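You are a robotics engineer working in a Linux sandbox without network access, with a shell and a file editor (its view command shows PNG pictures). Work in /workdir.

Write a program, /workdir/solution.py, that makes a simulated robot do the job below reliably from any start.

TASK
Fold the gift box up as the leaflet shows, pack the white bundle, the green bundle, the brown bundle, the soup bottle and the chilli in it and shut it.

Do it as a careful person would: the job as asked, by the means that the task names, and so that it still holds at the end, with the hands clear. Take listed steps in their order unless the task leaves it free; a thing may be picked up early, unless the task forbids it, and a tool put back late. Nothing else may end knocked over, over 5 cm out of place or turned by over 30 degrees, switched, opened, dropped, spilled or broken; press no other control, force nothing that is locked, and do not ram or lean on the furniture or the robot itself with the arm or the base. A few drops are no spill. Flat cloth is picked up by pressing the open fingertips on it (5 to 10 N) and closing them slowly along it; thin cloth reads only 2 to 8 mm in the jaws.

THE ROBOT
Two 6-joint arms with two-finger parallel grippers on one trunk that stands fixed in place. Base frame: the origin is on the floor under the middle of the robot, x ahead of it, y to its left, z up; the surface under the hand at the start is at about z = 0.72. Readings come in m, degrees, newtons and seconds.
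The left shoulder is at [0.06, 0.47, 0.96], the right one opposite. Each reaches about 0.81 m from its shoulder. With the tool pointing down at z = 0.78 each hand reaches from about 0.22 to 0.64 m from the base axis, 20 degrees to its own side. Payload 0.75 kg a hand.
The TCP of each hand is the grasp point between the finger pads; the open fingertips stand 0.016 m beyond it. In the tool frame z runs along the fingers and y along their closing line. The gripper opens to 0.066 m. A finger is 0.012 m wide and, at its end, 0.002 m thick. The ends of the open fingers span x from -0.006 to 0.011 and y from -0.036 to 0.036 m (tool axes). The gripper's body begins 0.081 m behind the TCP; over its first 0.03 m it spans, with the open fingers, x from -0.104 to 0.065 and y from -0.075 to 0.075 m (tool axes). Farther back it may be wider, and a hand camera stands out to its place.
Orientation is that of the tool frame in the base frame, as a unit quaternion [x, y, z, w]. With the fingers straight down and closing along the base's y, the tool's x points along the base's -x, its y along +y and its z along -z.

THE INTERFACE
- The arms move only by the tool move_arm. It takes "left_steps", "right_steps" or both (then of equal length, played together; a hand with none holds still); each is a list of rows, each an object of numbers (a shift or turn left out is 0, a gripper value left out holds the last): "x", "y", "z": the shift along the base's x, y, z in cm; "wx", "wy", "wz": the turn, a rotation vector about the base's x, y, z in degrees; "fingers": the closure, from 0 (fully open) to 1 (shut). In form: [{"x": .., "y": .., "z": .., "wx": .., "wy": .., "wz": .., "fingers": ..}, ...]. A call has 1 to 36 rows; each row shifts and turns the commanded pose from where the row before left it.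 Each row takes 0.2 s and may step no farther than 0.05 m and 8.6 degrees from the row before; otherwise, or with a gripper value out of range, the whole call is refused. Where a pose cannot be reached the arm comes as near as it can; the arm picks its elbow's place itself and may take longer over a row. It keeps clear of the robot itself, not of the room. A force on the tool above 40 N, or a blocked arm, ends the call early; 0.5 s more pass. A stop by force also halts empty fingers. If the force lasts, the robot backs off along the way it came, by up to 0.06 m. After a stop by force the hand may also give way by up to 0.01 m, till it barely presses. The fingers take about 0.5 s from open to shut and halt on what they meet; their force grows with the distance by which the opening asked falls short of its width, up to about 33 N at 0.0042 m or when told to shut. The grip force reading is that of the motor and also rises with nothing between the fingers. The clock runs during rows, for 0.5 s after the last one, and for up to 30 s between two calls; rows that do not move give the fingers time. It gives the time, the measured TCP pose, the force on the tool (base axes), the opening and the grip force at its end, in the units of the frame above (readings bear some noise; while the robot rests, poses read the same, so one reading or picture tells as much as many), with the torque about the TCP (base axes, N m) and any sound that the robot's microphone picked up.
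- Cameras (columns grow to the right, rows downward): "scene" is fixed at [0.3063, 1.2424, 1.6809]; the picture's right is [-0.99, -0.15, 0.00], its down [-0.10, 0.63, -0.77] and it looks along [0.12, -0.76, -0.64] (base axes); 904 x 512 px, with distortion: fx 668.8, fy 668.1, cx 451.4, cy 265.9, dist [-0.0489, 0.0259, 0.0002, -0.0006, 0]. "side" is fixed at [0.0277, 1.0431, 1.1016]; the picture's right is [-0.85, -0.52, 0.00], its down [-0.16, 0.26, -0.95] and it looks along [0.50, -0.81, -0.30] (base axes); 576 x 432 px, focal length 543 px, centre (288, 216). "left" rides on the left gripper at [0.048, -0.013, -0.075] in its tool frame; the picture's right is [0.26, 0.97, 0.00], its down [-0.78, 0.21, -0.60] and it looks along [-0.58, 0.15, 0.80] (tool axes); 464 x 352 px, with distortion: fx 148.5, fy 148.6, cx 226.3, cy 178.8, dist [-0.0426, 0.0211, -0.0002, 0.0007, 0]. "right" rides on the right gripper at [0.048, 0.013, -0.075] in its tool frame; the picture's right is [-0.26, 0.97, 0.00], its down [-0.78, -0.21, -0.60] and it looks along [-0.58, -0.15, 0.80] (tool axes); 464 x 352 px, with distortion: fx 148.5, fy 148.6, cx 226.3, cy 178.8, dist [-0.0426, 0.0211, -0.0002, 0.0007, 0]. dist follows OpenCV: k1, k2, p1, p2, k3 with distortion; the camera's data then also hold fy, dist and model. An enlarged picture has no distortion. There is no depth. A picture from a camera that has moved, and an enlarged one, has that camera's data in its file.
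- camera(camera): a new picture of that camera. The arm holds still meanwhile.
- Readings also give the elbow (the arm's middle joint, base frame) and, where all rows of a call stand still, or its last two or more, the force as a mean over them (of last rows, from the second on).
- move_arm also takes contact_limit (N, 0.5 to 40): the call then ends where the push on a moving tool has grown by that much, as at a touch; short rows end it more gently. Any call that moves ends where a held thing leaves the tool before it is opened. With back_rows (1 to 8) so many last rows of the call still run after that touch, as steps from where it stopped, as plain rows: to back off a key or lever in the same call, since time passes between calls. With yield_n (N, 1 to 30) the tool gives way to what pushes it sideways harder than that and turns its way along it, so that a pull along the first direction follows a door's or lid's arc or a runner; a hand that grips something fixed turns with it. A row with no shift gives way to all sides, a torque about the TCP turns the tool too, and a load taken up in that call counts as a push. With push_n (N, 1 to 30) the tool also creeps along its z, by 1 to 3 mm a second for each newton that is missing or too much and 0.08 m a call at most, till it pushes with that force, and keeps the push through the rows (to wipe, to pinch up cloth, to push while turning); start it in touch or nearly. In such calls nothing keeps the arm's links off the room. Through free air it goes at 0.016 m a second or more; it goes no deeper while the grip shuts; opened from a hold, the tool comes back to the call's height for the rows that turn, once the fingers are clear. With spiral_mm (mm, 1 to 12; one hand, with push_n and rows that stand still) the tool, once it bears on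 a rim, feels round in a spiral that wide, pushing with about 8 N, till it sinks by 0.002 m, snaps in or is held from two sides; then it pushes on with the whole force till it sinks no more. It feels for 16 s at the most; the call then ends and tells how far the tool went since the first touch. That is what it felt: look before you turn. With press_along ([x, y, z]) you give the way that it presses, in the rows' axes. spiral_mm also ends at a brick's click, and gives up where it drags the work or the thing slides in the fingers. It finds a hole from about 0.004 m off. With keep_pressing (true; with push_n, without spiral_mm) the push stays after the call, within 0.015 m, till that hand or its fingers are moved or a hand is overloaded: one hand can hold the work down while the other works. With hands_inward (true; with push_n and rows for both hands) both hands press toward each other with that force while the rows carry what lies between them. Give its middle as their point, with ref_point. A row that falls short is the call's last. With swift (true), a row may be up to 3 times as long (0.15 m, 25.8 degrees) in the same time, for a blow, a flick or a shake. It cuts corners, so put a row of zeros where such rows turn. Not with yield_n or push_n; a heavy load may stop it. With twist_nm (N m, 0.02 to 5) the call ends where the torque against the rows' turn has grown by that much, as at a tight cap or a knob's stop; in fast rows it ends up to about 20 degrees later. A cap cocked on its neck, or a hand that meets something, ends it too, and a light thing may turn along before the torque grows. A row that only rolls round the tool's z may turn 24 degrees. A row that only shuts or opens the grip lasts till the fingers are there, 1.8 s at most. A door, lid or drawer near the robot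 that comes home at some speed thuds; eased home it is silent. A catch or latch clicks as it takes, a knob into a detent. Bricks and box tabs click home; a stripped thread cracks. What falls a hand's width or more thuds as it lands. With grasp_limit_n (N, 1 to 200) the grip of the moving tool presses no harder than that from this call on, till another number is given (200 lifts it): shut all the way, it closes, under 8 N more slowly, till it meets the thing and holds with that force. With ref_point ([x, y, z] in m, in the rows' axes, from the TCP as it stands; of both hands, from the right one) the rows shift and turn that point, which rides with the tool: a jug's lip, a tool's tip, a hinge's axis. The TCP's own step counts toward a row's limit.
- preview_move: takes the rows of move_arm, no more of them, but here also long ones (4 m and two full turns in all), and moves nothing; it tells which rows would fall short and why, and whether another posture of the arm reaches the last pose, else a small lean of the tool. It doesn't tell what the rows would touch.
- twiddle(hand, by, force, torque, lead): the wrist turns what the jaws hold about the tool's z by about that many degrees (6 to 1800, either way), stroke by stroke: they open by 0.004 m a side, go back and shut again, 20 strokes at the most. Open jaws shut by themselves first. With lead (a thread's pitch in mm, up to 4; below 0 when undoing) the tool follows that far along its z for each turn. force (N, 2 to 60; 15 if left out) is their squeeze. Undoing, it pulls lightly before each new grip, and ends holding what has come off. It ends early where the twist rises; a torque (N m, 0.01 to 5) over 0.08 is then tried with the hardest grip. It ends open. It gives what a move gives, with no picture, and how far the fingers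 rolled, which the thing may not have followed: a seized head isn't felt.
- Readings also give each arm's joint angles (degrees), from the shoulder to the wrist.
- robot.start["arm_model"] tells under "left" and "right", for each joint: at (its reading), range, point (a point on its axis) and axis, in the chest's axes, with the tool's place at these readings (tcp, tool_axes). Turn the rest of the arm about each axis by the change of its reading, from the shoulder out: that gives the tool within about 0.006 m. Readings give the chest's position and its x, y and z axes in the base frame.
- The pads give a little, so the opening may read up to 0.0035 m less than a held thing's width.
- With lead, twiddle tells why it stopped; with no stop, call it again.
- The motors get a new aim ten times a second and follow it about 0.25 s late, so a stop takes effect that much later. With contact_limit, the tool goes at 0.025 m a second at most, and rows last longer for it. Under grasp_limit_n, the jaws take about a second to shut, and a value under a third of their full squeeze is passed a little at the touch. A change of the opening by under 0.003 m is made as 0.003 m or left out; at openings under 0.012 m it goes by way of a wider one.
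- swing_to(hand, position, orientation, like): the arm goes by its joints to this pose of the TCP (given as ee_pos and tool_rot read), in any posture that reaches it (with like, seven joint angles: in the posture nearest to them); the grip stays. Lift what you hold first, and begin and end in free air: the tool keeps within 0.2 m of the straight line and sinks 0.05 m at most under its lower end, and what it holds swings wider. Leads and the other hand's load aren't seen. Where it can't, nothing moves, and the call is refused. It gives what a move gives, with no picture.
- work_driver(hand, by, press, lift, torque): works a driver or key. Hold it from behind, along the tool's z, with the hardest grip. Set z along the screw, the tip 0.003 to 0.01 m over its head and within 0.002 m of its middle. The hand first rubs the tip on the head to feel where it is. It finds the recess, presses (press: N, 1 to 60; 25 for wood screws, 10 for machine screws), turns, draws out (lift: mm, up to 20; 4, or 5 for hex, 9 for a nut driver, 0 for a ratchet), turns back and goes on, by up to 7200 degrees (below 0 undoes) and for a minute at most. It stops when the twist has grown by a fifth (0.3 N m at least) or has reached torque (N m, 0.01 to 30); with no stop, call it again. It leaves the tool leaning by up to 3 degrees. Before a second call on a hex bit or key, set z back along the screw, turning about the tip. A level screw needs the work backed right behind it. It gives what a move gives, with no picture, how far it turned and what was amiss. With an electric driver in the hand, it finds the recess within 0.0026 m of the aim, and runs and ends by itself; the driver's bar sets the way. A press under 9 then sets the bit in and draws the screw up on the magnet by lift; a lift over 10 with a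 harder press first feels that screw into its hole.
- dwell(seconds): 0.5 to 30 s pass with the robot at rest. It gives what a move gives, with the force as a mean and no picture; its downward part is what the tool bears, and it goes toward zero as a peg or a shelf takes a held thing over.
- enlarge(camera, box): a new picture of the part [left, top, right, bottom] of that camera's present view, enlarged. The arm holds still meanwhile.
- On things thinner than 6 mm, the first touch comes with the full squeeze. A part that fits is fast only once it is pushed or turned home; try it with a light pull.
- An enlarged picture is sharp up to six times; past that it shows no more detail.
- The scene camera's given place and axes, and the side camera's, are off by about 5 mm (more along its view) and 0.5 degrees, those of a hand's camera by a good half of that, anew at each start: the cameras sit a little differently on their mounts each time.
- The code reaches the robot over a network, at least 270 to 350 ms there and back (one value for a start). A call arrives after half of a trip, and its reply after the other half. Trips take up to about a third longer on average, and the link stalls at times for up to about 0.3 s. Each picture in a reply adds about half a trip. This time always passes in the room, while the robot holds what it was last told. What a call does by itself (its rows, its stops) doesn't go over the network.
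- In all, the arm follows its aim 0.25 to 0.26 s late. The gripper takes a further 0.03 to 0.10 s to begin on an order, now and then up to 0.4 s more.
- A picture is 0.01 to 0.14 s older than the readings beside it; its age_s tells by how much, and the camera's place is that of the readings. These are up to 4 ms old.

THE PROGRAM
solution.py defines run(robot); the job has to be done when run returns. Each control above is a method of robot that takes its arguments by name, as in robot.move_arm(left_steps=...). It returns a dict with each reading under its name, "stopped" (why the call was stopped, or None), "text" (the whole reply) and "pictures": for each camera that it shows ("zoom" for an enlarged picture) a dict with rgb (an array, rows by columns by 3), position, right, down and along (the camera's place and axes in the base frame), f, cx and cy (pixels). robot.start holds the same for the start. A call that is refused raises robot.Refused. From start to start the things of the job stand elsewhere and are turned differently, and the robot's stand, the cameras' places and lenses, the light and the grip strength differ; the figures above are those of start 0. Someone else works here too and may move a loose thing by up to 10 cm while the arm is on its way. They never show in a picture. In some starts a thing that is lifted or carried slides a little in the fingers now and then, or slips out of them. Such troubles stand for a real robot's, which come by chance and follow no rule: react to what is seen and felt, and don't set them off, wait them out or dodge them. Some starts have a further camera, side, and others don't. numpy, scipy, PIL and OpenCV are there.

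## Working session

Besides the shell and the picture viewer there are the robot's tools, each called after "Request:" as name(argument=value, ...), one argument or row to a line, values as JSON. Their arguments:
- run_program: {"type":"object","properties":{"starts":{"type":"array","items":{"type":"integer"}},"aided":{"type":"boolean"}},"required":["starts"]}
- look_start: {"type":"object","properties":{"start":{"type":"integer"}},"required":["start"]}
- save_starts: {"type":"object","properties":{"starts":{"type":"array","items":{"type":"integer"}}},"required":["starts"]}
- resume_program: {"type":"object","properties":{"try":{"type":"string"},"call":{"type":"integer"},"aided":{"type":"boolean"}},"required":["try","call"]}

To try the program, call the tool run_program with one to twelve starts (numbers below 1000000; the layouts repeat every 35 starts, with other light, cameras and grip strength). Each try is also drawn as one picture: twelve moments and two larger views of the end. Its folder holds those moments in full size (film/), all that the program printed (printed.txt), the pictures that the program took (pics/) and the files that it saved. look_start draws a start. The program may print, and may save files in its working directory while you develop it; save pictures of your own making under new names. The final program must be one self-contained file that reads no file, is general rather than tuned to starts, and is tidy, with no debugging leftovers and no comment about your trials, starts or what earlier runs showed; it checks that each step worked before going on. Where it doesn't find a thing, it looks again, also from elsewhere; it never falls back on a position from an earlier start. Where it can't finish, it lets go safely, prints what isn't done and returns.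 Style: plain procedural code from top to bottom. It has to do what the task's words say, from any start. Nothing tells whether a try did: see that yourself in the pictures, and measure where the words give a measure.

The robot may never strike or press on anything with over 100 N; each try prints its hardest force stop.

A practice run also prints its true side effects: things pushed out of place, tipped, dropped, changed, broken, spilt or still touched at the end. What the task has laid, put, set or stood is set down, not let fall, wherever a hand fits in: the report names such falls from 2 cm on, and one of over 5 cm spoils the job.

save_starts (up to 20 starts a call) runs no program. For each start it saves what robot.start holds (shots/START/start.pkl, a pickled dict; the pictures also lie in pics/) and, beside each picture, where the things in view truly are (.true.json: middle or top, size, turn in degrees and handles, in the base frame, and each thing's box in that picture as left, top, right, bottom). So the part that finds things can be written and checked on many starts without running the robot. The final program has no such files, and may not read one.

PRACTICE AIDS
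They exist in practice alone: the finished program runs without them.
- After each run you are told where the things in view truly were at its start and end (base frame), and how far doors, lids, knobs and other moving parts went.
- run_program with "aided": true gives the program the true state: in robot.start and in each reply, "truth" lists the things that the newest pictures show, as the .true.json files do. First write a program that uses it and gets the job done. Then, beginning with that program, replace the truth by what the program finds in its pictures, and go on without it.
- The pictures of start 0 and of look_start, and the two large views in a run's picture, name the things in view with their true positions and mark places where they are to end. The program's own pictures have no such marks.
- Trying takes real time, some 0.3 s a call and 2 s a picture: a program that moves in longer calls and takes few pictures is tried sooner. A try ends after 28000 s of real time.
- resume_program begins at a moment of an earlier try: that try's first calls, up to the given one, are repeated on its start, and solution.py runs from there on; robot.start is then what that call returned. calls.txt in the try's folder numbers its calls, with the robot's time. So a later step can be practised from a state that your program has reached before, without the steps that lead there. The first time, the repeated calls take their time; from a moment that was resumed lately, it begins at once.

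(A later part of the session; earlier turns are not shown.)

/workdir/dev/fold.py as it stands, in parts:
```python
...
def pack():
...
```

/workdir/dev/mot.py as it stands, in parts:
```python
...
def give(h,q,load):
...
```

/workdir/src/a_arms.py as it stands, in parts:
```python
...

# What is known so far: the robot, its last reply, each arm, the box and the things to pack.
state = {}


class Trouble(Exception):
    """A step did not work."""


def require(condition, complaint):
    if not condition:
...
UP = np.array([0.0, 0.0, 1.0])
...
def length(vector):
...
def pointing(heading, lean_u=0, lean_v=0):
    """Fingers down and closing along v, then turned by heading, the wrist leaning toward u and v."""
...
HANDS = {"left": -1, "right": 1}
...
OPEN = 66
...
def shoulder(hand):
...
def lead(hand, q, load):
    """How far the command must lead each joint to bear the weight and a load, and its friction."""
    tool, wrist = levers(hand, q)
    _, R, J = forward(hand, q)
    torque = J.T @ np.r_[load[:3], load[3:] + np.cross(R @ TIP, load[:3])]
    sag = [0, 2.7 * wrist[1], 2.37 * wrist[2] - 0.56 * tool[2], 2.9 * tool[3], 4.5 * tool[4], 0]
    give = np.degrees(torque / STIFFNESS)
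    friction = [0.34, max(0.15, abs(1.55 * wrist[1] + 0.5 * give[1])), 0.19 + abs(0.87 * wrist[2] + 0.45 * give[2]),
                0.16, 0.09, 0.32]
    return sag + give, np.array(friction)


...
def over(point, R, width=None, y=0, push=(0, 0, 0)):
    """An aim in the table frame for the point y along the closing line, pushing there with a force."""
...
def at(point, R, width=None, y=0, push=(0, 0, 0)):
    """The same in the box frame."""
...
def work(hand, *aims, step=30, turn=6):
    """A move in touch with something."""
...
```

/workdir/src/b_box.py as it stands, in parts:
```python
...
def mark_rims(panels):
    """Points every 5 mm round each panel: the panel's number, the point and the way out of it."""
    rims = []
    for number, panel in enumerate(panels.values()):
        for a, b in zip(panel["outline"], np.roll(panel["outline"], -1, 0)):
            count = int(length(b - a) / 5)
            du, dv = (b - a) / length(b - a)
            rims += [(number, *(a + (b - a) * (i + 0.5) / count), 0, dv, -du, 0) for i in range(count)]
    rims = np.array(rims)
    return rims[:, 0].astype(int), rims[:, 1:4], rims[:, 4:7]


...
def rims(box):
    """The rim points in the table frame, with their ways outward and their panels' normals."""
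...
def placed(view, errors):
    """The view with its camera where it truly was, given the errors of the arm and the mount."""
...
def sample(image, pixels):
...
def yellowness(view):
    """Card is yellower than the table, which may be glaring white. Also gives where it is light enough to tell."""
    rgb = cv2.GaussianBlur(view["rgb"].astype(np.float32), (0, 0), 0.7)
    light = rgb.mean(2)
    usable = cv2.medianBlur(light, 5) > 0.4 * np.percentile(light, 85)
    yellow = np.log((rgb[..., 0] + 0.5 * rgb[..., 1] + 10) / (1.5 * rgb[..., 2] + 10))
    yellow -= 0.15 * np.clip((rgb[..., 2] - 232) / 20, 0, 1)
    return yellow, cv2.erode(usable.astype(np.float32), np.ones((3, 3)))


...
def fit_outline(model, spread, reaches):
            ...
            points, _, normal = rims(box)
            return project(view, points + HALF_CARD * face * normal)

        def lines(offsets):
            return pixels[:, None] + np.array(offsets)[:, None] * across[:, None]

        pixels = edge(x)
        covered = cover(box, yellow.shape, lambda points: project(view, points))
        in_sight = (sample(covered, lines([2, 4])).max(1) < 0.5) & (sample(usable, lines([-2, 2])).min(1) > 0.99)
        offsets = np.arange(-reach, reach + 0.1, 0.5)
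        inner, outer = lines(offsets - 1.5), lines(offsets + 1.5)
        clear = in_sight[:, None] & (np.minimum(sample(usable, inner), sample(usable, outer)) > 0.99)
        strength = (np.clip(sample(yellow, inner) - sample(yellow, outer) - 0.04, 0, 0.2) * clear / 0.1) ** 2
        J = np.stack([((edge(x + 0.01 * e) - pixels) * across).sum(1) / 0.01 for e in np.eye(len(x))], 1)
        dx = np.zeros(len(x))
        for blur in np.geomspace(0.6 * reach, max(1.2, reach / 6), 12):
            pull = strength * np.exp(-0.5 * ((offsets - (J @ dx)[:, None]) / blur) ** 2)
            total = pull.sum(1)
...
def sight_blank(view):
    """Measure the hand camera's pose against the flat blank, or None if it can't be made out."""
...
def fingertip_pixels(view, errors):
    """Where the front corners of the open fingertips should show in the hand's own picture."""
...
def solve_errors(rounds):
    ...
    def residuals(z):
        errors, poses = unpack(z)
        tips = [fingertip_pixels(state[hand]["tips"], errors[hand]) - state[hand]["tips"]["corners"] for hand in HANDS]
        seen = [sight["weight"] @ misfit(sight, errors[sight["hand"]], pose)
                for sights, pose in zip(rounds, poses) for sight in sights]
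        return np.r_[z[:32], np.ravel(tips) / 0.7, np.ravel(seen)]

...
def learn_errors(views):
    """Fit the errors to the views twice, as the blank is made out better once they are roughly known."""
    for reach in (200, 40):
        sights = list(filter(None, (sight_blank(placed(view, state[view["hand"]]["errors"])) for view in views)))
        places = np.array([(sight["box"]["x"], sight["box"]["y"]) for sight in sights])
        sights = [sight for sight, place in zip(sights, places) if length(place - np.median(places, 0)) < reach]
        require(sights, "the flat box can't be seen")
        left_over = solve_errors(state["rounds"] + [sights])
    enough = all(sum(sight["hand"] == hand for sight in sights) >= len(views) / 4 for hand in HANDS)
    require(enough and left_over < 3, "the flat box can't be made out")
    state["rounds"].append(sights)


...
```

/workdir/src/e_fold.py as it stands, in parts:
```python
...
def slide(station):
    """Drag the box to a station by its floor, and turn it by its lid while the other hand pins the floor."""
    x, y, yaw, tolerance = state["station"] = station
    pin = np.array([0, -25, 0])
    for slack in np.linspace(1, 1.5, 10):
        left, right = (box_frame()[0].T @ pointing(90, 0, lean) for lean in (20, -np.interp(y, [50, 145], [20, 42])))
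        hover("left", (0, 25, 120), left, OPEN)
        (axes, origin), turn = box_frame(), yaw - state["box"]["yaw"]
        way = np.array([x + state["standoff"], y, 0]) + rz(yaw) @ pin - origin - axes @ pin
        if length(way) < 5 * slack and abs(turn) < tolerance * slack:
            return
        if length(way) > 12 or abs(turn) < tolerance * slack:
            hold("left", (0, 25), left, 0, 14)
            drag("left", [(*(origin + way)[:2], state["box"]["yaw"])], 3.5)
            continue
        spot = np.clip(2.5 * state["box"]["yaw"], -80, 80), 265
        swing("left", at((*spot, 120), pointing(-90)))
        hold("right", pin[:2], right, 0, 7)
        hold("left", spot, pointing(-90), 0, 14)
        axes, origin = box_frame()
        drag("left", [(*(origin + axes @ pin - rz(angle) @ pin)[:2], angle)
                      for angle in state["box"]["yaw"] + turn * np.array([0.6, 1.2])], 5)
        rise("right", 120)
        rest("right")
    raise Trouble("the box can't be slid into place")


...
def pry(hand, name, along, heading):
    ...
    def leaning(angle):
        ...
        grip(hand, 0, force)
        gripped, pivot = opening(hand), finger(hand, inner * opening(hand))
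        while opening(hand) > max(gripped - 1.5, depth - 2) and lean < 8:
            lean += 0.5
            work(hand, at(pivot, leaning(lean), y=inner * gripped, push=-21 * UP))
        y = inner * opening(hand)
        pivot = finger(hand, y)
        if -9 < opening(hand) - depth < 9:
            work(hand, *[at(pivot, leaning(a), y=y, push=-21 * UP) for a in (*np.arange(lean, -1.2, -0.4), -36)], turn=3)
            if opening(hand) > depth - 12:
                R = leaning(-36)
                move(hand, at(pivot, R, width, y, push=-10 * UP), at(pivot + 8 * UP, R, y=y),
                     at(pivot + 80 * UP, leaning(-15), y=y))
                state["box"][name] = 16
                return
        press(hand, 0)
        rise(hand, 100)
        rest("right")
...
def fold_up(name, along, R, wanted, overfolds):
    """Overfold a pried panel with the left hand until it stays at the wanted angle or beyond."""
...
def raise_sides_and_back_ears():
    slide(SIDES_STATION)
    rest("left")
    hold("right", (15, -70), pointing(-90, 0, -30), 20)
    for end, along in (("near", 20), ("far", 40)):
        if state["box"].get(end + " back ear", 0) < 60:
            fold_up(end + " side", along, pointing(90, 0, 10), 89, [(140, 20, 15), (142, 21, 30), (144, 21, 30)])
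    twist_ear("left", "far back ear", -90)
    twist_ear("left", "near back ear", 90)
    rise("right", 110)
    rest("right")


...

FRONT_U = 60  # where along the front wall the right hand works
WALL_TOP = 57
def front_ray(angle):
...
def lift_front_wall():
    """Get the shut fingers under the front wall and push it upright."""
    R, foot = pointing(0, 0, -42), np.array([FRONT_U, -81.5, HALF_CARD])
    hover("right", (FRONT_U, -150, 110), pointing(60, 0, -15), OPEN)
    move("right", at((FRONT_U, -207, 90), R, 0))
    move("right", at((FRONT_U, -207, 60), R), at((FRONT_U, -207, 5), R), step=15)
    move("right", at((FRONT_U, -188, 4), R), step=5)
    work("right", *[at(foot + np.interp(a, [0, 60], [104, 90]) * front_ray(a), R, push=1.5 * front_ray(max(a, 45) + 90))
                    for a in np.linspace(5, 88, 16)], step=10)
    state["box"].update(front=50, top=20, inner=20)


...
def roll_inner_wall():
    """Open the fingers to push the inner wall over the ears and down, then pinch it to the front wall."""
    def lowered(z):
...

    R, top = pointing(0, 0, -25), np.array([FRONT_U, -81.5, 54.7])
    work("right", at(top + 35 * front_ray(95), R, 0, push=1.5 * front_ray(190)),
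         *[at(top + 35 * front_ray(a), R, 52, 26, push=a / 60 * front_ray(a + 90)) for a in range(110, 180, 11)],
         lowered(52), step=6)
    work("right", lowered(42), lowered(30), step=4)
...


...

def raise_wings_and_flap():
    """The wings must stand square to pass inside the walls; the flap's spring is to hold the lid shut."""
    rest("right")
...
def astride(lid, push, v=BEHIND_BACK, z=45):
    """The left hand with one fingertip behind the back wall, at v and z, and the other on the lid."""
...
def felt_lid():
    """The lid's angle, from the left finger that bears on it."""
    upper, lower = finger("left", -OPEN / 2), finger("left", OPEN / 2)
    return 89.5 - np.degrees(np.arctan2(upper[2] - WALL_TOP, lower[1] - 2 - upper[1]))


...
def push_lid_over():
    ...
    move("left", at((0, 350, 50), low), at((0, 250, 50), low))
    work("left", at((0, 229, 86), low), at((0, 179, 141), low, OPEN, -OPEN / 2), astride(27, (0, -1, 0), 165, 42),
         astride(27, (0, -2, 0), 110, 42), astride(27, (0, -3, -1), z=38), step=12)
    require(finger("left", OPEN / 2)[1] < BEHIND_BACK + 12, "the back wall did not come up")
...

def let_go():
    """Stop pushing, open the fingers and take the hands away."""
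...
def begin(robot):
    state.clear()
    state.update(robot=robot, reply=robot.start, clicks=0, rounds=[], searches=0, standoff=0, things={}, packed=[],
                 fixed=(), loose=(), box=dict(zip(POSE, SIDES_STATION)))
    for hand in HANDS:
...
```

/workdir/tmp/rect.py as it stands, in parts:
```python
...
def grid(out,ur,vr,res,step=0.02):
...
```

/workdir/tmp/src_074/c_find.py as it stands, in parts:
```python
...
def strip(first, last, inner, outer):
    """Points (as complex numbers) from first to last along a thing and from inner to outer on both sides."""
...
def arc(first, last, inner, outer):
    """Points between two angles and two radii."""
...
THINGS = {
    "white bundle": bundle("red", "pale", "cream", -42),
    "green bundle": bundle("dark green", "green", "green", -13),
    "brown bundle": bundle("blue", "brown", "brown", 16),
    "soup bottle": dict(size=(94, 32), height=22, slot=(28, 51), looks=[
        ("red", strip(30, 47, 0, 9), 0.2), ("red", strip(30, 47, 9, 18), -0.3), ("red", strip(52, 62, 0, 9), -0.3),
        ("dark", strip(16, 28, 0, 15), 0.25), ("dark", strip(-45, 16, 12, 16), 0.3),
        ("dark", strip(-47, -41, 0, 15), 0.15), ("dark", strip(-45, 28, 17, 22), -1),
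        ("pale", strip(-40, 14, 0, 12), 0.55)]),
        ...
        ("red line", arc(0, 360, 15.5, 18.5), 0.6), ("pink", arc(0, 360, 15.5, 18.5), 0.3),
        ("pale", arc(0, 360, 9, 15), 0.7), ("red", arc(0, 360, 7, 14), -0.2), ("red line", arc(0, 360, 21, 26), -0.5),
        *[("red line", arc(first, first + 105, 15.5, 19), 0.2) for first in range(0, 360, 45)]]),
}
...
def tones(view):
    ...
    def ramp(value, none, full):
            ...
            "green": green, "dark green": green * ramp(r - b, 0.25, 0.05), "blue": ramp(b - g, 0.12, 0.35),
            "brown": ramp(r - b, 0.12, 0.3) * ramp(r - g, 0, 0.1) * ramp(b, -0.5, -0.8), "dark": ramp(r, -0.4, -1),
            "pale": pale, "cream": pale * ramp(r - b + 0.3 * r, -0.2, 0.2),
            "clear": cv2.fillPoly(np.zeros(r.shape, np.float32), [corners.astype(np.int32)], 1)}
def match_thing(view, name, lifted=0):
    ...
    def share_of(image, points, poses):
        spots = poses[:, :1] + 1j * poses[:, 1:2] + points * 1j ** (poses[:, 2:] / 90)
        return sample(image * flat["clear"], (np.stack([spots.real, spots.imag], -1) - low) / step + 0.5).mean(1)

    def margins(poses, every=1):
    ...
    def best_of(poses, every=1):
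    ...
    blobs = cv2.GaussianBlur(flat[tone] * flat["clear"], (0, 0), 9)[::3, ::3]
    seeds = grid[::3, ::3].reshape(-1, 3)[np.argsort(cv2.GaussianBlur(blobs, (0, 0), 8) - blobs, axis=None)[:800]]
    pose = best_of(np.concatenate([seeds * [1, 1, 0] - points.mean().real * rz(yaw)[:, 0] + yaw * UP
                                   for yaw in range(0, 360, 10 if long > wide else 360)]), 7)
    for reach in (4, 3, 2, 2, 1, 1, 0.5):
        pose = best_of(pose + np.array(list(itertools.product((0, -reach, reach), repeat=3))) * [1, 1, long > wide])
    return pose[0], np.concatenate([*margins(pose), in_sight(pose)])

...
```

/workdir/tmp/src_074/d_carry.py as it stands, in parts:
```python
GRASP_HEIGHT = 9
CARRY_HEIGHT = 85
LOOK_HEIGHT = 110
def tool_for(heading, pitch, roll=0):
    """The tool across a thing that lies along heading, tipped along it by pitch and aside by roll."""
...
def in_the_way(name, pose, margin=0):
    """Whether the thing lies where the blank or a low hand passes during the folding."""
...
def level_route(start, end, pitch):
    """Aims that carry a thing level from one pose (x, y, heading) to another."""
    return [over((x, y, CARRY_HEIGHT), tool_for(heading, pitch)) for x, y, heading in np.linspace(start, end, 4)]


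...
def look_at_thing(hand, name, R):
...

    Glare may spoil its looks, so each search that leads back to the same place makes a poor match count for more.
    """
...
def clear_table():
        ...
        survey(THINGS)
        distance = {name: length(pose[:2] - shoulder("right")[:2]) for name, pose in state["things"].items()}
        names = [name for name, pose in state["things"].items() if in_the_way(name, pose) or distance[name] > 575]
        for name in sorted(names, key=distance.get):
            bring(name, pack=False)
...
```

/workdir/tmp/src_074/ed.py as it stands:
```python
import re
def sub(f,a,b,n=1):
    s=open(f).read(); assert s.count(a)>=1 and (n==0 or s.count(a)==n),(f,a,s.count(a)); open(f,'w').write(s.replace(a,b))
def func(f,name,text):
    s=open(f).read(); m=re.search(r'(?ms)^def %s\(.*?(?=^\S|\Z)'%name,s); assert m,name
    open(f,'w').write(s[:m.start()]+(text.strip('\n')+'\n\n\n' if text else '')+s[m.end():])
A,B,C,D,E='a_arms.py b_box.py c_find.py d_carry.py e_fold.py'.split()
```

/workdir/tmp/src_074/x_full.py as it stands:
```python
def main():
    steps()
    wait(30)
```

View /workdir/runs/075_start48/film.png

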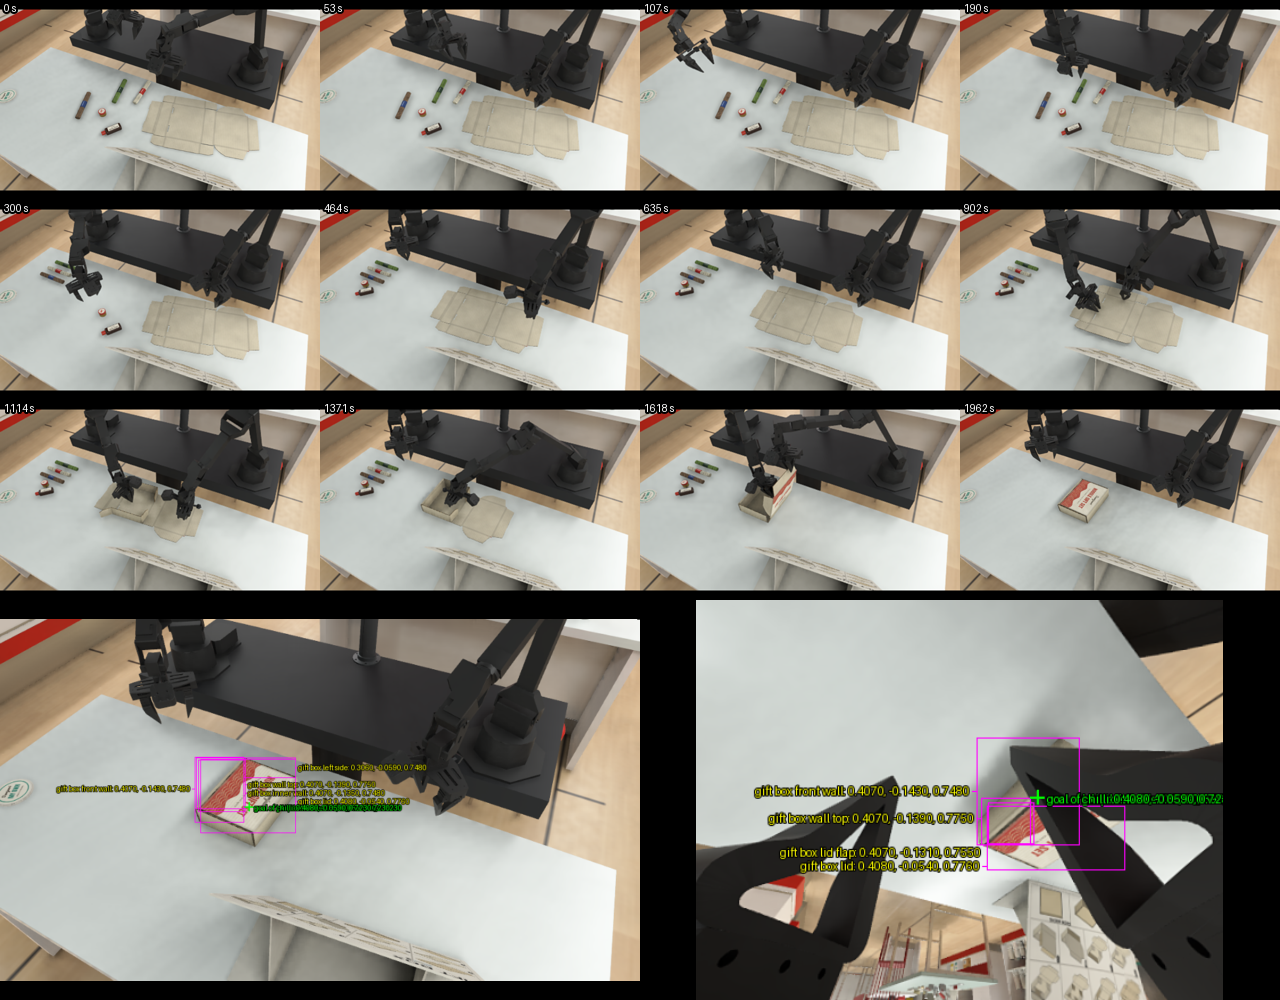

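View /workdir/tmp/leaf.png

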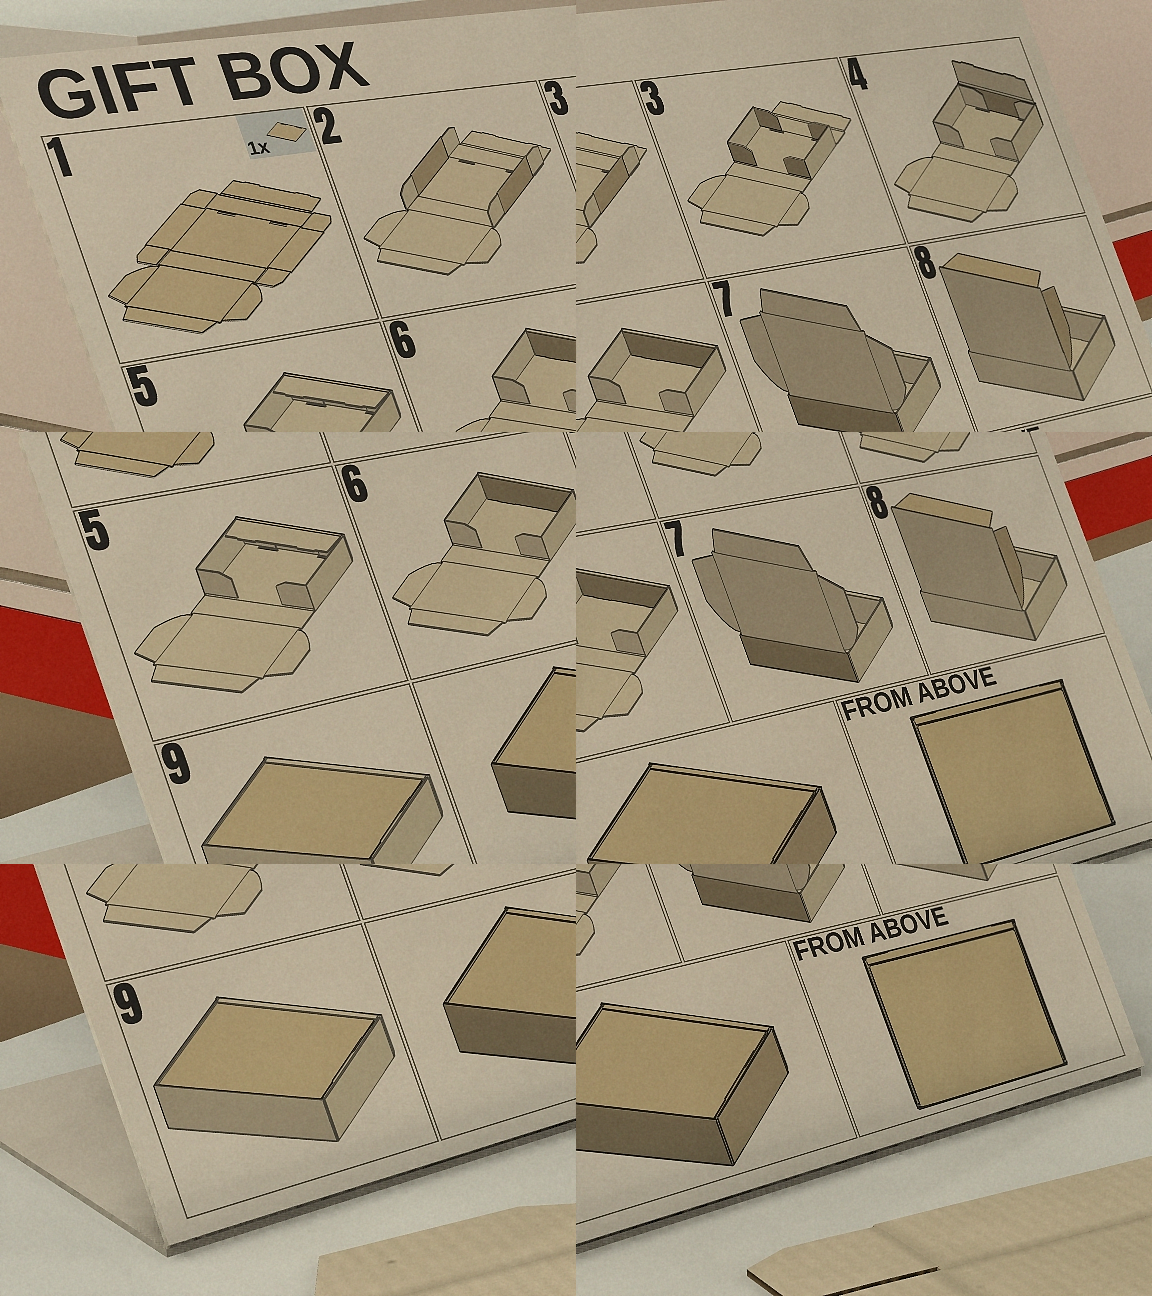

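```bash
cd /workdir/src && awk 'length>112 {print FILENAME":"FNR": "length}' [a-e]_*.py | tr '\n' ' '; python3 -m pyflakes --version; python3 -m pycodestyle --version; ./mk; python3 - <<'EOF'
import re
s=open('/workdir/solution.py').read()
for n in re.findall(r'(?m)^(?:def )?([A-Za-z_]+)(?:\(| =)',s):
    if len(re.findall(r'\b'+n+r'\b',s))<2: print('unused',n)
print(len(s),s.count('\n'))
EOF
cd ..; for d in runs/075_*; do echo "$(basename $d) pry=$(grep -c 'pry:21' $d/out.txt) ears=$(grep -c 'twist_ear:14' $d/out.txt) takes=$(grep -c 'take:8' $d/out.txt) slides=$(grep -c 'slide:6' $d/out.txt) folds=$(grep -c 'fold_up:10' $d/out.txt) tops=$(grep -c 'hold_wall:4' $d/out.txt) locks=$(grep -c 'lock_fron:7' $d/out.txt) tuck=$(grep -c 'bend:1' $d/out.txt) dragn=$(grep -c 'drag_near' $d/out.txt) $(grep ' cal ' $d/out.txt | awk '{print $3}' | tr '\n' ' ')"; done
```

```text
a_arms.py:148: 116 b_box.py:123: 115 b_box.py:170: 113 b_box.py:337: 119 b_box.py:356: 113 c_find.py:30: 115 c_find.py:36: 118 c_find.py:61: 115 c_find.py:77: 113 c_find.py:93: 114 c_find.py:97: 116 d_carry.py:80: 113 d_carry.py:102: 114 d_carry.py:210: 113 d_carry.py:237: 114 e_fold.py:37: 117 e_fold.py:96: 121 e_fold.py:196: 113 e_fold.py:226: 120 e_fold.py:257: 113 e_fold.py:389: 114 e_fold.py:482: 115 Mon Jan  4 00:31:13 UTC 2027
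unused run
69657 1574
075_start15 pry=8 ears=4 takes=10 slides=20 folds=7 tops=2 locks=1 tuck=8 dragn=0 1.5 1.1 1.4 1.4 
075_start17 pry=6 ears=4 takes=10 slides=17 folds=6 tops=2 locks=2 tuck=8 dragn=0 3.5 0.9 1.2 1.2 
075_start3 pry=7 ears=4 takes=10 slides=15 folds=6 tops=2 locks=1 tuck=8 dragn=0 1.2 1.4 1.3 1.3 
075_start36 pry=6 ears=4 takes=11 slides=14 folds=6 tops=2 locks=1 tuck=8 dragn=0 1.6 0.8 1.2 1.1 
075_start38 pry=6 ears=4 takes=11 slides=15 folds=5 tops=2 locks=1 tuck=8 dragn=0 1.3 1.2 1.2 1.2 
075_start41 pry=12 ears=4 takes=10 slides=32 folds=6 tops=2 locks=1 tuck=8 dragn=3 0.9 0.8 1.1 1.1 
075_start42 pry=7 ears=4 takes=10 slides=16 folds=6 tops=2 locks=1 tuck=8 dragn=0 1.6 1.5 1.4 1.4 
075_start43 pry=6 ears=4 takes=9 slides=16 folds=6 tops=2 locks=1 tuck=8 dragn=0 1.8 1.3 1.5 1.5 
075_start46 pry=7 ears=4 takes=8 slides=17 folds=6 tops=2 locks=1 tuck=8 dragn=0 1.4 1.2 1.3 1.2 
075_start47 pry=6 ears=4 takes=11 slides=12 folds=6 tops=2 locks=1 tuck=8 dragn=0 1.1 1.2 1.5 1.5 
075_start48 pry=7 ears=4 takes=10 slides=19 folds=7 tops=2 locks=1 tuck=8 dragn=3 2.0 1.7 1.6 1.6 
075_start49 pry=6 ears=4 takes=11 slides=15 folds=6 tops=2 locks=1 tuck=8 dragn=0 1.1 1.1 1.0 1.0 
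python3.13: No module named pyflakes
python3.13: No module named pycodestyle
```

```bash
cd /workdir; grep -E "pry:(16|20|21|25|29)|^== (pry|fold|raise_w)" runs/075_start41/out.txt | cut -c1-120
```

```text
== pry_sides 273 t594
292 pry:16 see l 107/0.98 [-0.1  0.2 -0.3] 
296 pry:20 L(130 41 1.1) e(1 0 0) f(-1 1 -19) w65.9 [399,141,8,t0]
297 pry:21 L(129 40 1.4) e(0 -2 0) f(-2 1 -18) w57.6 [403,141,8,t0]
298 pry:25 L(130 39 0.9) e(1 -1 0) f(-2 2 -19) w56.3 
299 pry:25 L(133 39 1.1) e(3 -1 1) f(-2 1 -20) w51.2 
300 pry:29 L(114 40 3.1) e(-14 1 -14) f(2 0 -11) w0.0 [407,142,8,t0]
326 pry:16 see l 107/0.97 [0.4 0.5 0.2] 
330 pry:20 L(130 44 1.3) e(1 0 -1) f(-1 1 -18) w65.9 
331 pry:21 L(129 43 1.4) e(0 -1 -1) f(-1 1 -18) w57.0 [400,144,7,t0]
332 pry:25 L(129 43 1.3) e(0 0 0) f(-2 2 -19) w57.0 
333 pry:25 L(130 43 1.0) e(2 0 0) f(-1 1 -20) w54.1 
334 pry:29 L(111 47 3.2) e(-14 4 -15) f(2 0 -10) w0.0 [404,146,8,t0] FS1
357 pry:16 see l 103/0.99 [ 0.3  0.8 -0.5] 
361 pry:20 L(130 45 1.9) e(1 -1 -1) f(-1 1 -19) w65.9 
362 pry:21 L(129 44 1.8) e(0 -2 -1) f(-1 1 -18) w57.3 [400,143,8,t0]
363 pry:25 L(129 44 1.7) e(0 0 0) f(-1 1 -20) w57.3 
364 pry:25 L(129 44 1.4) e(0 0 0) f(0 0 -21) w57.3 
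365 pry:25 L(129 44 1.1) e(0 -1 0) f(-1 0 -21) w57.3 [401,143,8,t0]
366 pry:25 L(129 44 1.1) e(1 -1 0) f(-2 1 -19) w57.3 
367 pry:25 L(133 43 1.0) e(5 -1 1) f(-2 1 -20) w49.9 
368 pry:29 L(117 46 3.1) e(-11 2 -14) f(2 0 -11) w0.0 [406,146,7,t0]
394 pry:16 see l 110/0.98 [-0.5  0.3 -0.2] 
398 pry:20 L(131 45 0.9) e(2 0 0) f(-1 0 -20) w63.4 
399 pry:21 L(132 44 1.0) e(3 -1 0) f(-1 1 -20) w52.2 [402,144,7,t0]
400 pry:25 L(135 44 0.9) e(3 0 0) f(-1 1 -21) w47.0 
401 pry:29 L(119 46 2.9) e(-11 2 -13) f(2 0 -11) w0.0 [407,146,7,t0]
427 pry:16 see l 103/0.98 [ 0.4  1.2 -0.4] 
431 pry:20 L(131 44 2.4) e(1 0 0) f(0 0 -20) w65.9 
432 pry:21 L(129 43 2.5) e(-1 -1 0) f(0 0 -20) w56.6 [402,142,7,t0]
433 pry:25 L(129 43 2.1) e(0 0 0) f(1 0 -22) w56.6 [403,142,7,t0] FS1
434 pry:25 L(130 43 2.1) e(0 0 0) f(-1 1 -20) w56.3 
435 pry:25 L(130 43 1.7) e(0 -1 0) f(-1 1 -20) w56.6 [403,142,6,t0]
436 pry:25 L(130 43 1.7) e(1 -1 0) f(-1 1 -20) w56.6 
437 pry:25 L(130 42 1.2) e(1 -1 0) f(-1 1 -20) w56.6 
438 pry:25 L(131 42 1.2) e(2 -1 0) f(-1 1 -20) w53.8 
439 pry:29 L(114 46 3.4) e(-13 4 -15) f(2 0 -10) w0.0 [409,144,7,t0] FS8
465 pry:16 see l 109/1.00 [ 1.2  1.8 -0.1] 
469 pry:20 L(130 43 1.1) e(1 -1 0) f(0 0 -20) w65.9 [399,144,7,t0]
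470 pry:21 L(129 41 1.2) e(0 -2 0) f(0 0 -20) w55.7 [402,143,7,t0]
471 pry:25 L(130 41 1.1) e(2 -1 1) f(0 0 -21) w51.5 
472 pry:29 L(125 41 18.1) e(-1 0 0) f(-1 0 -20) w49.6 FS46
476 pry:16 see l 120/0.97 [-0.2  0.3  0.2] 
480 pry:20 L(-125 0 1.7) e(0 0 1) f(0 -1 -22) w64.6 
481 pry:21 L(-128 -1 1.5) e(-3 0 1) f(2 -2 -23) w57.0 [396,143,7,t0]
482 pry:25 L(-132 -1 1.5) e(-4 0 0) f(1 0 -22) w48.3 
483 pry:29 L(-125 -4 19.0) e(3 -3 2) f(-1 2 -19) w48.0 [398,141,7,t0] FS19 NS37
== fold_front_wall 636 t1433
639 pry:16 see r 59/0.98 [-0.   1.1 -0.1] 
643 pry:20 R(1 -168 1.4) e(0 0 1) f(0 0 -21) w65.6 
644 pry:21 R(1 -170 1.0) e(0 -2 0) f(0 1 -21) w50.6 [382,-23,1,t0]
645 pry:29 R(2 -164 17.6) e(1 1 0) f(-2 -1 -19) w48.6 [383,-22,1,t0] To2 In36
== raise_wings_and_flap 686 t1537
706 pry:16 see l 227/1.00 [ 0.3 -0.1 -0.5] 
710 pry:20 L(123 237 1.6) e(1 0 -2) f(-2 1 -16) w57.6 
711 pry:21 L(120 236 1.7) e(-1 -1 -2) f(-2 1 -16) w47.0 [395,-56,0,t0]
712 pry:25 L(121 235 1.4) e(1 -1 0) f(-1 1 -20) w45.8 
713 pry:25 L(121 235 1.2) e(1 -1 0) f(-3 2 -19) w45.4 
714 pry:29 L(103 236 3.1) e(-14 1 -13) f(2 0 -12) w0.0 [397,-54,0,t0] FW3
736 pry:16 see l 217/1.00 [-0.8  0.1 -0.5] 
740 pry:20 L(121 239 1.5) e(1 1 -2) f(-1 0 -18) w57.0 
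741 pry:21 L(119 238 1.4) e(-1 0 -2) f(0 0 -18) w48.6 [397,-57,0,t0]
742 pry:25 L(119 238 1.3) e(0 0 0) f(-2 1 -19) w48.6 
743 pry:25 L(119 238 1.0) e(0 0 0) f(-1 1 -20) w48.6 FW2
744 pry:25 L(119 238 1.0) e(0 0 0) f(-3 2 -18) w48.6 
745 pry:25 L(122 237 1.2) e(3 -1 1) f(-2 1 -20) w42.2 
746 pry:29 L(116 238 16.4) e(-2 1 1) f(0 0 -21) w40.6 [398,-57,0,t0] FW41
750 pry:16 see l 369/1.00 [-0.   0.6 -0.5] NBE79/84
754 pry:20 L(-117 240 1.4) e(0 0 1) f(0 -1 -22) w56.3 
755 pry:21 L(-119 240 1.2) e(-1 0 1) f(1 -1 -23) w51.8 [395,-57,1,t0]
756 pry:25 L(-121 240 1.6) e(-2 0 1) f(1 0 -22) w47.4 
757 pry:29 L(-117 239 15.6) e(-1 -1 -1) f(0 1 -17) w42.2 [397,-57,1,t0] FW16 NW38
761 pry:16 see l 66/1.00 [-1.   0.2 -0.6] 
765 pry:20 L(2 311 0.7) e(0 0 1) f(0 0 -21) w56.3 
766 pry:21 L(2 309 1.1) e(0 -2 1) f(0 0 -22) w49.9 [399,-57,1,t0]
767 pry:25 L(2 310 1.0) e(0 0 0) f(0 0 -21) w48.6 
768 pry:25 L(2 313 1.0) e(0 4 0) f(0 -1 -21) w42.2 
769 pry:29 L(2 308 15.7) e(0 -1 1) f(-1 1 -19) w41.6 Fl39
```

```bash
cd /workdir; cat > dev/prystat.py <<'EOF'
import glob,re,sys,collections
S=collections.defaultdict(list)
for f in sorted(sum((glob.glob(f'/workdir/runs/{n}_*/out.txt') for n in sys.argv[1:]),[])):
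    seq=collections.defaultdict(str)
    for l in open(f):
        m=re.match(r'\d+ pry:(\d+) ([LR])\((\S+) (\S+) (\S+)\).* w(\S+)',l)
        if not m: continue
        ln,u,v,z,w=int(m[1]),*map(float,m.groups()[2:])
        n='In' if m[2]=='R' else 'Fl' if v>290 else ('F' if u>0 else 'N')+('W' if v>200 else 'S')
        if ln==21: seq[n]+='x'
        if ln==29 and w>30: seq[n]=seq[n][:-1]+'o'
    for n in seq: S[n].append(seq[n])
for n in S: print(n,collections.Counter(S[n]))
EOF
python3 dev/prystat.py 065 068 069 075; grep -B4 -hE "pry:29.* w0" runs/06[589]_*/out.txt runs/075_start{15,3,42,46,48}/out.txt | grep -E "pry:(2[159])" | cut -c1-90 | sed 's/^[0-9]* pry://' | head -60
```

```text
FS Counter({'o': 21, 'xo': 10, 'xxo': 2, 'xxxo': 2, 'xxxxxo': 1})
NS Counter({'o': 31, 'xo': 5})
In Counter({'o': 34, 'xo': 1})
FW Counter({'o': 30, 'xo': 4})
NW Counter({'o': 33, 'xxx': 1})
Fl Counter({'o': 33})
21 L(132 44 4.8) e(3 -1 1) f(-1 0 -20) w53.0 [408,153,5,t0]
25 L(136 44 4.7) e(4 0 0) f(-1 0 -21) w44.8 
29 L(121 46 5.1) e(-11 2 -14) f(2 0 -13) w0.0 [411,154,5,t0]
21 L(129 44 2.5) e(1 -2 0) f(-1 0 -20) w56.3 [410,139,4,t0]
25 L(131 43 2.3) e(2 -1 0) f(-1 1 -20) w52.5 
29 L(112 46 4.2) e(-14 3 -15) f(3 -1 -12) w0.0 [414,141,4,t0]
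21 L(129 41 2.6) e(-1 -1 -1) f(0 0 -19) w57.1 [407,142,3,t0]
25 L(130 41 2.3) e(1 -1 0) f(-1 0 -21) w56.5 [408,142,3,t0]
25 L(130 41 2.4) e(1 0 1) f(-2 1 -19) w55.9 
25 L(134 41 2.5) e(4 0 1) f(-2 1 -21) w48.7 
29 L(116 44 4.7) e(-13 3 -13) f(3 0 -13) w0.6 [410,143,4,t0]
21 L(129 42 2.0) e(-1 -1 -1) f(-2 1 -17) w55.1 [403,143,7,t0]
25 L(130 42 1.4) e(1 -1 0) f(-1 1 -20) w53.5 
29 L(111 43 4.1) e(-14 2 -14) f(1 0 -11) w0.8 [406,144,8,t0] FS2
21 L(118 239 1.5) e(0 -1 1) f(0 0 -20) w51.0 [390,-60,1,t0]
25 L(118 239 1.5) e(0 0 0) f(-1 1 -20) w51.0 
25 L(119 239 1.3) e(2 -1 0) f(-1 1 -20) w47.5 
29 L(103 243 4.1) e(-12 4 -13) f(2 0 -12) w0.0 [394,-58,1,t0] FW5
21 L(129 44 0.4) e(1 -2 1) f(-1 1 -20) w58.0 [406,138,4,t0]
25 L(130 44 0.3) e(1 0 0) f(-2 1 -19) w55.8 
29 L(112 47 2.8) e(-13 3 -15) f(3 -1 -11) w0.0 [409,139,4,t0]
21 L(127 43 1.4) e(0 -2 0) f(-1 1 -19) w58.8 [407,142,6,t0]
25 L(129 42 1.2) e(2 -1 0) f(-1 1 -20) w55.1 
29 L(111 45 3.9) e(-12 2 -15) f(2 -1 -12) w0.0 [413,142,7,t0] FS2
21 L(-129 1 1.7) e(-2 0 1) f(1 -1 -23) w56.5 [397,141,6,t0]
25 L(-133 1 1.5) e(-4 0 0) f(1 -1 -22) w48.0 
29 L(-124 5 3.8) e(5 4 -13) f(-1 1 -7) w0.0 [385,143,6,t0] FS15
21 L(118 238 2.0) e(-1 -1 1) f(0 0 -21) w50.8 [394,-54,1,t0]
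25 L(118 238 1.9) e(0 0 0) f(-1 1 -19) w50.8 
25 L(121 238 2.0) e(2 0 0) f(-1 1 -21) w45.7 
29 L(104 239 4.0) e(-12 2 -13) f(0 1 -11) w0.0 [396,-52,1,t0] FW8
21 L(-129 -1 1.4) e(-2 0 1) f(1 -1 -22) w53.3 [397,143,5,t0]
25 L(-132 -1 1.3) e(-3 0 0) f(1 0 -21) w48.5 
29 L(-122 2 4.2) e(5 3 -13) f(-1 1 -6) w0.0 [389,143,5,t0] FS16
21 L(128 41 0.7) e(0 -2 -1) f(0 1 -19) w57.4 [409,148,6,t0]
25 L(129 41 0.4) e(1 -1 0) f(-1 1 -20) w55.7 
29 L(112 44 2.9) e(-12 3 -15) f(1 0 -10) w0.0 [413,149,6,t0]
21 L(128 43 0.7) e(0 -2 0) f(-2 1 -18) w57.1 [407,148,6,t0]
25 L(128 43 0.4) e(0 0 0) f(-2 1 -19) w57.1 
25 L(128 43 0.4) e(0 0 0) f(-3 2 -18) w57.1 
25 L(131 43 0.5) e(3 0 1) f(-3 2 -19) w52.1 
29 L(112 48 2.7) e(-13 5 -15) f(2 0 -11) w0.0 [413,152,6,t0] FS5
21 L(119 239 0.6) e(-4 0 -3) f(-1 1 -16) w47.9 [398,-55,1,t0]
25 L(119 239 0.5) e(0 0 0) f(-2 1 -19) w47.9 
25 L(120 239 0.4) e(1 0 0) f(-1 1 -20) w45.4 
29 L(103 243 2.8) e(-13 4 -12) f(2 0 -12) w0.0 [401,-52,1,t0] FW8
21 L(128 42 1.1) e(0 -2 0) f(-1 1 -19) w57.8 [403,146,7,t0]
25 L(129 42 0.8) e(1 -1 0) f(-2 1 -20) w55.4 
29 L(110 45 3.2) e(-14 3 -15) f(1 0 -9) w0.0 [410,148,7,t0]
21 L(127 42 0.9) e(0 -2 1) f(-1 1 -20) w59.5 [404,148,7,t0]
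25 L(127 42 0.8) e(0 0 0) f(-2 1 -19) w59.5 
25 L(129 42 0.7) e(2 0 0) f(-1 1 -20) w55.5 
29 L(109 46 2.7) e(-15 3 -16) f(2 0 -9) w0.0 [407,150,8,t0]
21 L(-131 0 0.7) e(-3 0 1) f(1 -1 -22) w56.4 [395,136,2,t0]
25 L(-135 0 0.8) e(-5 0 1) f(2 -1 -23) w47.4 
29 L(-124 4 3.2) e(6 5 -13) f(-1 0 -6) w0.0 [387,138,1,t0] FS15
21 L(-130 -3 1.8) e(-3 0 0) f(1 -1 -22) w54.3 [396,151,6,t0]
25 L(-133 -3 2.0) e(-3 0 0) f(1 0 -22) w48.1 
29 L(-121 -1 4.3) e(7 2 -13) f(-2 1 -6) w0.0 [390,151,6,t0] FS14
```

```bash
cd /workdir/src && cat > /tmp/e.py <<'EOF'
exec(open('ed.py').read())
sub(A,'''    friction = [0.34, max(0.15, abs(1.55 * wrist[1] + 0.5 * give[1])), 0.19 + abs(0.87 * wrist[2] + 0.45 * give[2]),
                0.16, 0.09, 0.32]''','''    friction = [0.34, max(0.15, abs(1.55 * wrist[1] + 0.5 * give[1])),
                0.19 + abs(0.87 * wrist[2] + 0.45 * give[2]), 0.16, 0.09, 0.32]''')
sub(B,'''    rims = []
    for number, panel in enumerate(panels.values()):''','''    marks = []
    for number, panel in enumerate(panels.values()):''')
sub(B,'''            rims += [(number,''','''            marks += [(number,''')
sub(B,'''    rims = np.array(rims)
    return rims[:, 0].astype(int), rims[:, 1:4], rims[:, 4:7]''','''    marks = np.array(marks)
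    return marks[:, 0].astype(int), marks[:, 1:4], marks[:, 4:7]''')
sub(B,'''    """Card is yellower than the table, which may be glaring white. Also gives where it is light enough to tell."""''',
'''    """Card is yellower than the table, which may glare. Also gives where it is light enough to tell."""''')
sub(B,'''        in_sight = (sample(covered, lines([2, 4])).max(1) < 0.5) & (sample(usable, lines([-2, 2])).min(1) > 0.99)
''','''        on_outline = sample(covered, lines([2, 4])).max(1) < 0.5
        in_sight = on_outline & (sample(usable, lines([-2, 2])).min(1) > 0.99)
''')
sub(B,'''        tips = [fingertip_pixels(state[hand]["tips"], errors[hand]) - state[hand]["tips"]["corners"] for hand in HANDS]
''','''        tips = [fingertip_pixels(state[hand]["tips"], errors[hand]) - state[hand]["tips"]["corners"]
                for hand in HANDS]
''')
sub(B,'''        sights = list(filter(None, (sight_blank(placed(view, state[view["hand"]]["errors"])) for view in views)))
''','''        views = [placed(view, state[view["hand"]]["errors"]) for view in views]
        sights = list(filter(None, map(sight_blank, views)))
''')
sub(C,'''        ("red", strip(30, 47, 0, 9), 0.2), ("red", strip(30, 47, 9, 18), -0.3), ("red", strip(52, 62, 0, 9), -0.3),
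''','''        ("red", strip(30, 47, 0, 9), 0.2), ("red", strip(30, 47, 9, 18), -0.3),
        ("red", strip(52, 62, 0, 9), -0.3),
''')
sub(C,'''("red", arc(0, 360, 7, 14), -0.2), ("red line", arc(0, 360, 21, 26), -0.5),''','''("red", arc(0, 360, 7, 14), -0.2),
        ("red line", arc(0, 360, 21, 26), -0.5),''')
sub(C,''' * ramp(b, -0.5, -0.8), "dark": ramp(r, -0.4, -1),
            "pale": pale,''',''' * ramp(b, -0.5, -0.8),
            "dark": ramp(r, -0.4, -1), "pale": pale,''')
sub(C,'''        return sample(image * flat["clear"], (np.stack([spots.real, spots.imag], -1) - low) / step + 0.5).mean(1)
''','''        cells = (np.stack([spots.real, spots.imag], -1) - low) / step + 0.5
        return sample(image * flat["clear"], cells).mean(1)
''')
sub(C,'''    seeds = grid[::3, ::3].reshape(-1, 3)[np.argsort(cv2.GaussianBlur(blobs, (0, 0), 8) - blobs, axis=None)[:800]]
''','''    strongest = np.argsort(cv2.GaussianBlur(blobs, (0, 0), 8) - blobs, axis=None)[:800]
    seeds = grid[::3, ::3].reshape(-1, 3)[strongest]
''')
sub(C,'''        pose = best_of(pose + np.array(list(itertools.product((0, -reach, reach), repeat=3))) * [1, 1, long > wide])
''','''        nudges = np.array(list(itertools.product((0, -reach, reach), repeat=3)))
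        pose = best_of(pose + nudges * [1, 1, long > wide])
''')
sub(D,'''GRASP_HEIGHT = 9
''','''# ---------------------------------------------------------------------------------------- carrying

GRASP_HEIGHT = 9
''')
sub(D,'''    return [over((x, y, CARRY_HEIGHT), tool_for(heading, pitch)) for x, y, heading in np.linspace(start, end, 4)]''',
'''    return [over((x, y, CARRY_HEIGHT), tool_for(heading, pitch))
            for x, y, heading in np.linspace(start, end, 4)]''')
sub(D,'''    Glare may spoil its looks, so each search that leads back to the same place makes a poor match count for more.''',
'''    Glare may spoil its looks, so a poor match counts for more with each search that leads back here.''')
sub(D,'''        distance = {name: length(pose[:2] - shoulder("right")[:2]) for name, pose in state["things"].items()}
        names = [name for name, pose in state["things"].items() if in_the_way(name, pose) or distance[name] > 575]
''','''        poses = state["things"]
        distance = {name: length(poses[name][:2] - shoulder("right")[:2]) for name in THINGS}
        names = [name for name in THINGS if in_the_way(name, poses[name]) or distance[name] > 575]
''')
sub(E,'''    pin = np.array([0, -25, 0])
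''','''    pin, leans = np.array([0, -25, 0]), (20, -np.interp(y, [50, 145], [20, 42]))
''')
sub(E,'''for lean in (20, -np.interp(y, [50, 145], [20, 42])))''','''for lean in leans)''')
sub(E,'''            work(hand, *[at(pivot, leaning(a), y=y, push=-21 * UP) for a in (*np.arange(lean, -1.2, -0.4), -36)], turn=3)
''','''            rocking = *np.arange(lean, -1.2, -0.4), -36
            work(hand, *[at(pivot, leaning(angle), y=y, push=-21 * UP) for angle in rocking], turn=3)
''')
sub(E,'''    work("right", *[at(foot + np.interp(a, [0, 60], [104, 90]) * front_ray(a), R, push=1.5 * front_ray(max(a, 45) + 90))
                    for a in np.linspace(5, 88, 16)], step=10)''','''    work("right", *[at(foot + np.interp(a, [0, 60], [104, 90]) * front_ray(a), R,
                       push=1.5 * front_ray(max(a, 45) + 90)) for a in np.linspace(5, 88, 16)], step=10)''')
sub(E,'''            fold_up(end + " side", along, pointing(90, 0, 10), 89, [(140, 20, 15), (142, 21, 30), (144, 21, 30)])
''','''            overfolds = (140, 20, 15), (142, 21, 30), (144, 21, 30)
            fold_up(end + " side", along, pointing(90, 0, 10), 89, overfolds)
''')
sub(E,'''    work("right", at(top + 35 * front_ray(95), R, 0, push=1.5 * front_ray(190)),
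         *[at(top + 35 * front_ray(a), R, 52, 26, push=a / 60 * front_ray(a + 90)) for a in range(110, 180, 11)],
         lowered(52), step=6)''','''    sweep = [at(top + 35 * front_ray(a), R, 52, 26, a / 60 * front_ray(a + 90)) for a in range(110, 180, 11)]
    work("right", at(top + 35 * front_ray(95), R, 0, push=1.5 * front_ray(190)), *sweep, lowered(52), step=6)''')
sub(E,'''-OPEN / 2), astride(27, (0, -1, 0), 165, 42),
         astride(27, (0, -2, 0), 110, 42), astride(27, (0, -3, -1), z=38), step=12)''','''-OPEN / 2),
         astride(27, (0, -1, 0), 165, 42), astride(27, (0, -2, 0), 110, 42), astride(27, (0, -3, -1), z=38),
         step=12)''')
sub(E,'''    state.update(robot=robot, reply=robot.start, clicks=0, rounds=[], searches=0, standoff=0, things={}, packed=[],
                 fixed=()''','''    state.update(robot=robot, reply=robot.start, clicks=0, rounds=[], searches=0, standoff=0, things={},
                 packed=[], fixed=()''')
sub(E,'''FRONT_U = 60''','''# ---------------------------------------------------------------------------------- the front wall

FRONT_U = 60''')
sub(E,'''def raise_wings_and_flap''','''# ----------------------------------------------------------------------------------------- the lid

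def raise_wings_and_flap''')
sub(E,'''def let_go''','''# ----------------------------------------------------------------------------------------- the job

def let_go''')
sub(A,'''# What is known so far: the robot, its last reply, each arm, the box and the things to pack.
''','''# What is known so far:
#   robot, reply    the robot and its last readings
#   left, right     each arm's goal, command, load, opening and measured errors
#   box             the box's x, y and yaw, and the angle of each panel that has been folded
#   fixed, loose    the panels that are locked at their angles, and those whose angles are only guessed
#   things, packed  where each thing lies (x, y, yaw), and which are in the box
#   rounds          the sights of the flat blank from which the arms' errors were learnt
#   clicks, searches, standoff   clicks heard, searches for a thing so far, extra distance from the trunk
''')
EOF
python3 /tmp/e.py; awk 'length>112 {print FILENAME":"FNR": "length}' [a-e]_*.py;  ./mk x_full.py && P=TROUBLE python3 dry.py 0 6 9 | cut -c1-60; time N="chilli" python3 t2.py | tail -5
```

```text
d_carry.py:213: 113
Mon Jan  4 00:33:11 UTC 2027

0 DONE 685 t1460 {'x': 428, 'y': 296, 'yaw': -25, 'Fr': 0, '

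6 DONE 671 t1416 {'x': 362, 'y': 225, 'yaw': 11, 'Fr': 0, 'T

9 DONE 631 t1333 {'x': 399, 'y': 111, 'yaw': 15, 'Fr': 0, 'T
chilli near 104 [0.15 0.17 0.19] 384:-0.05@6 231:0.04@5 370:0.05@13 | far 126 [0.15 0.18 0.19] | wrong 518:-0.06@7 485:-0.09@0 283:-0.10@0 192:-0.10@2 643:-0.11@8 | missed 0 bias -0.3
real	1m4.949s
user	2m0.293s
sys	0m6.600s
```

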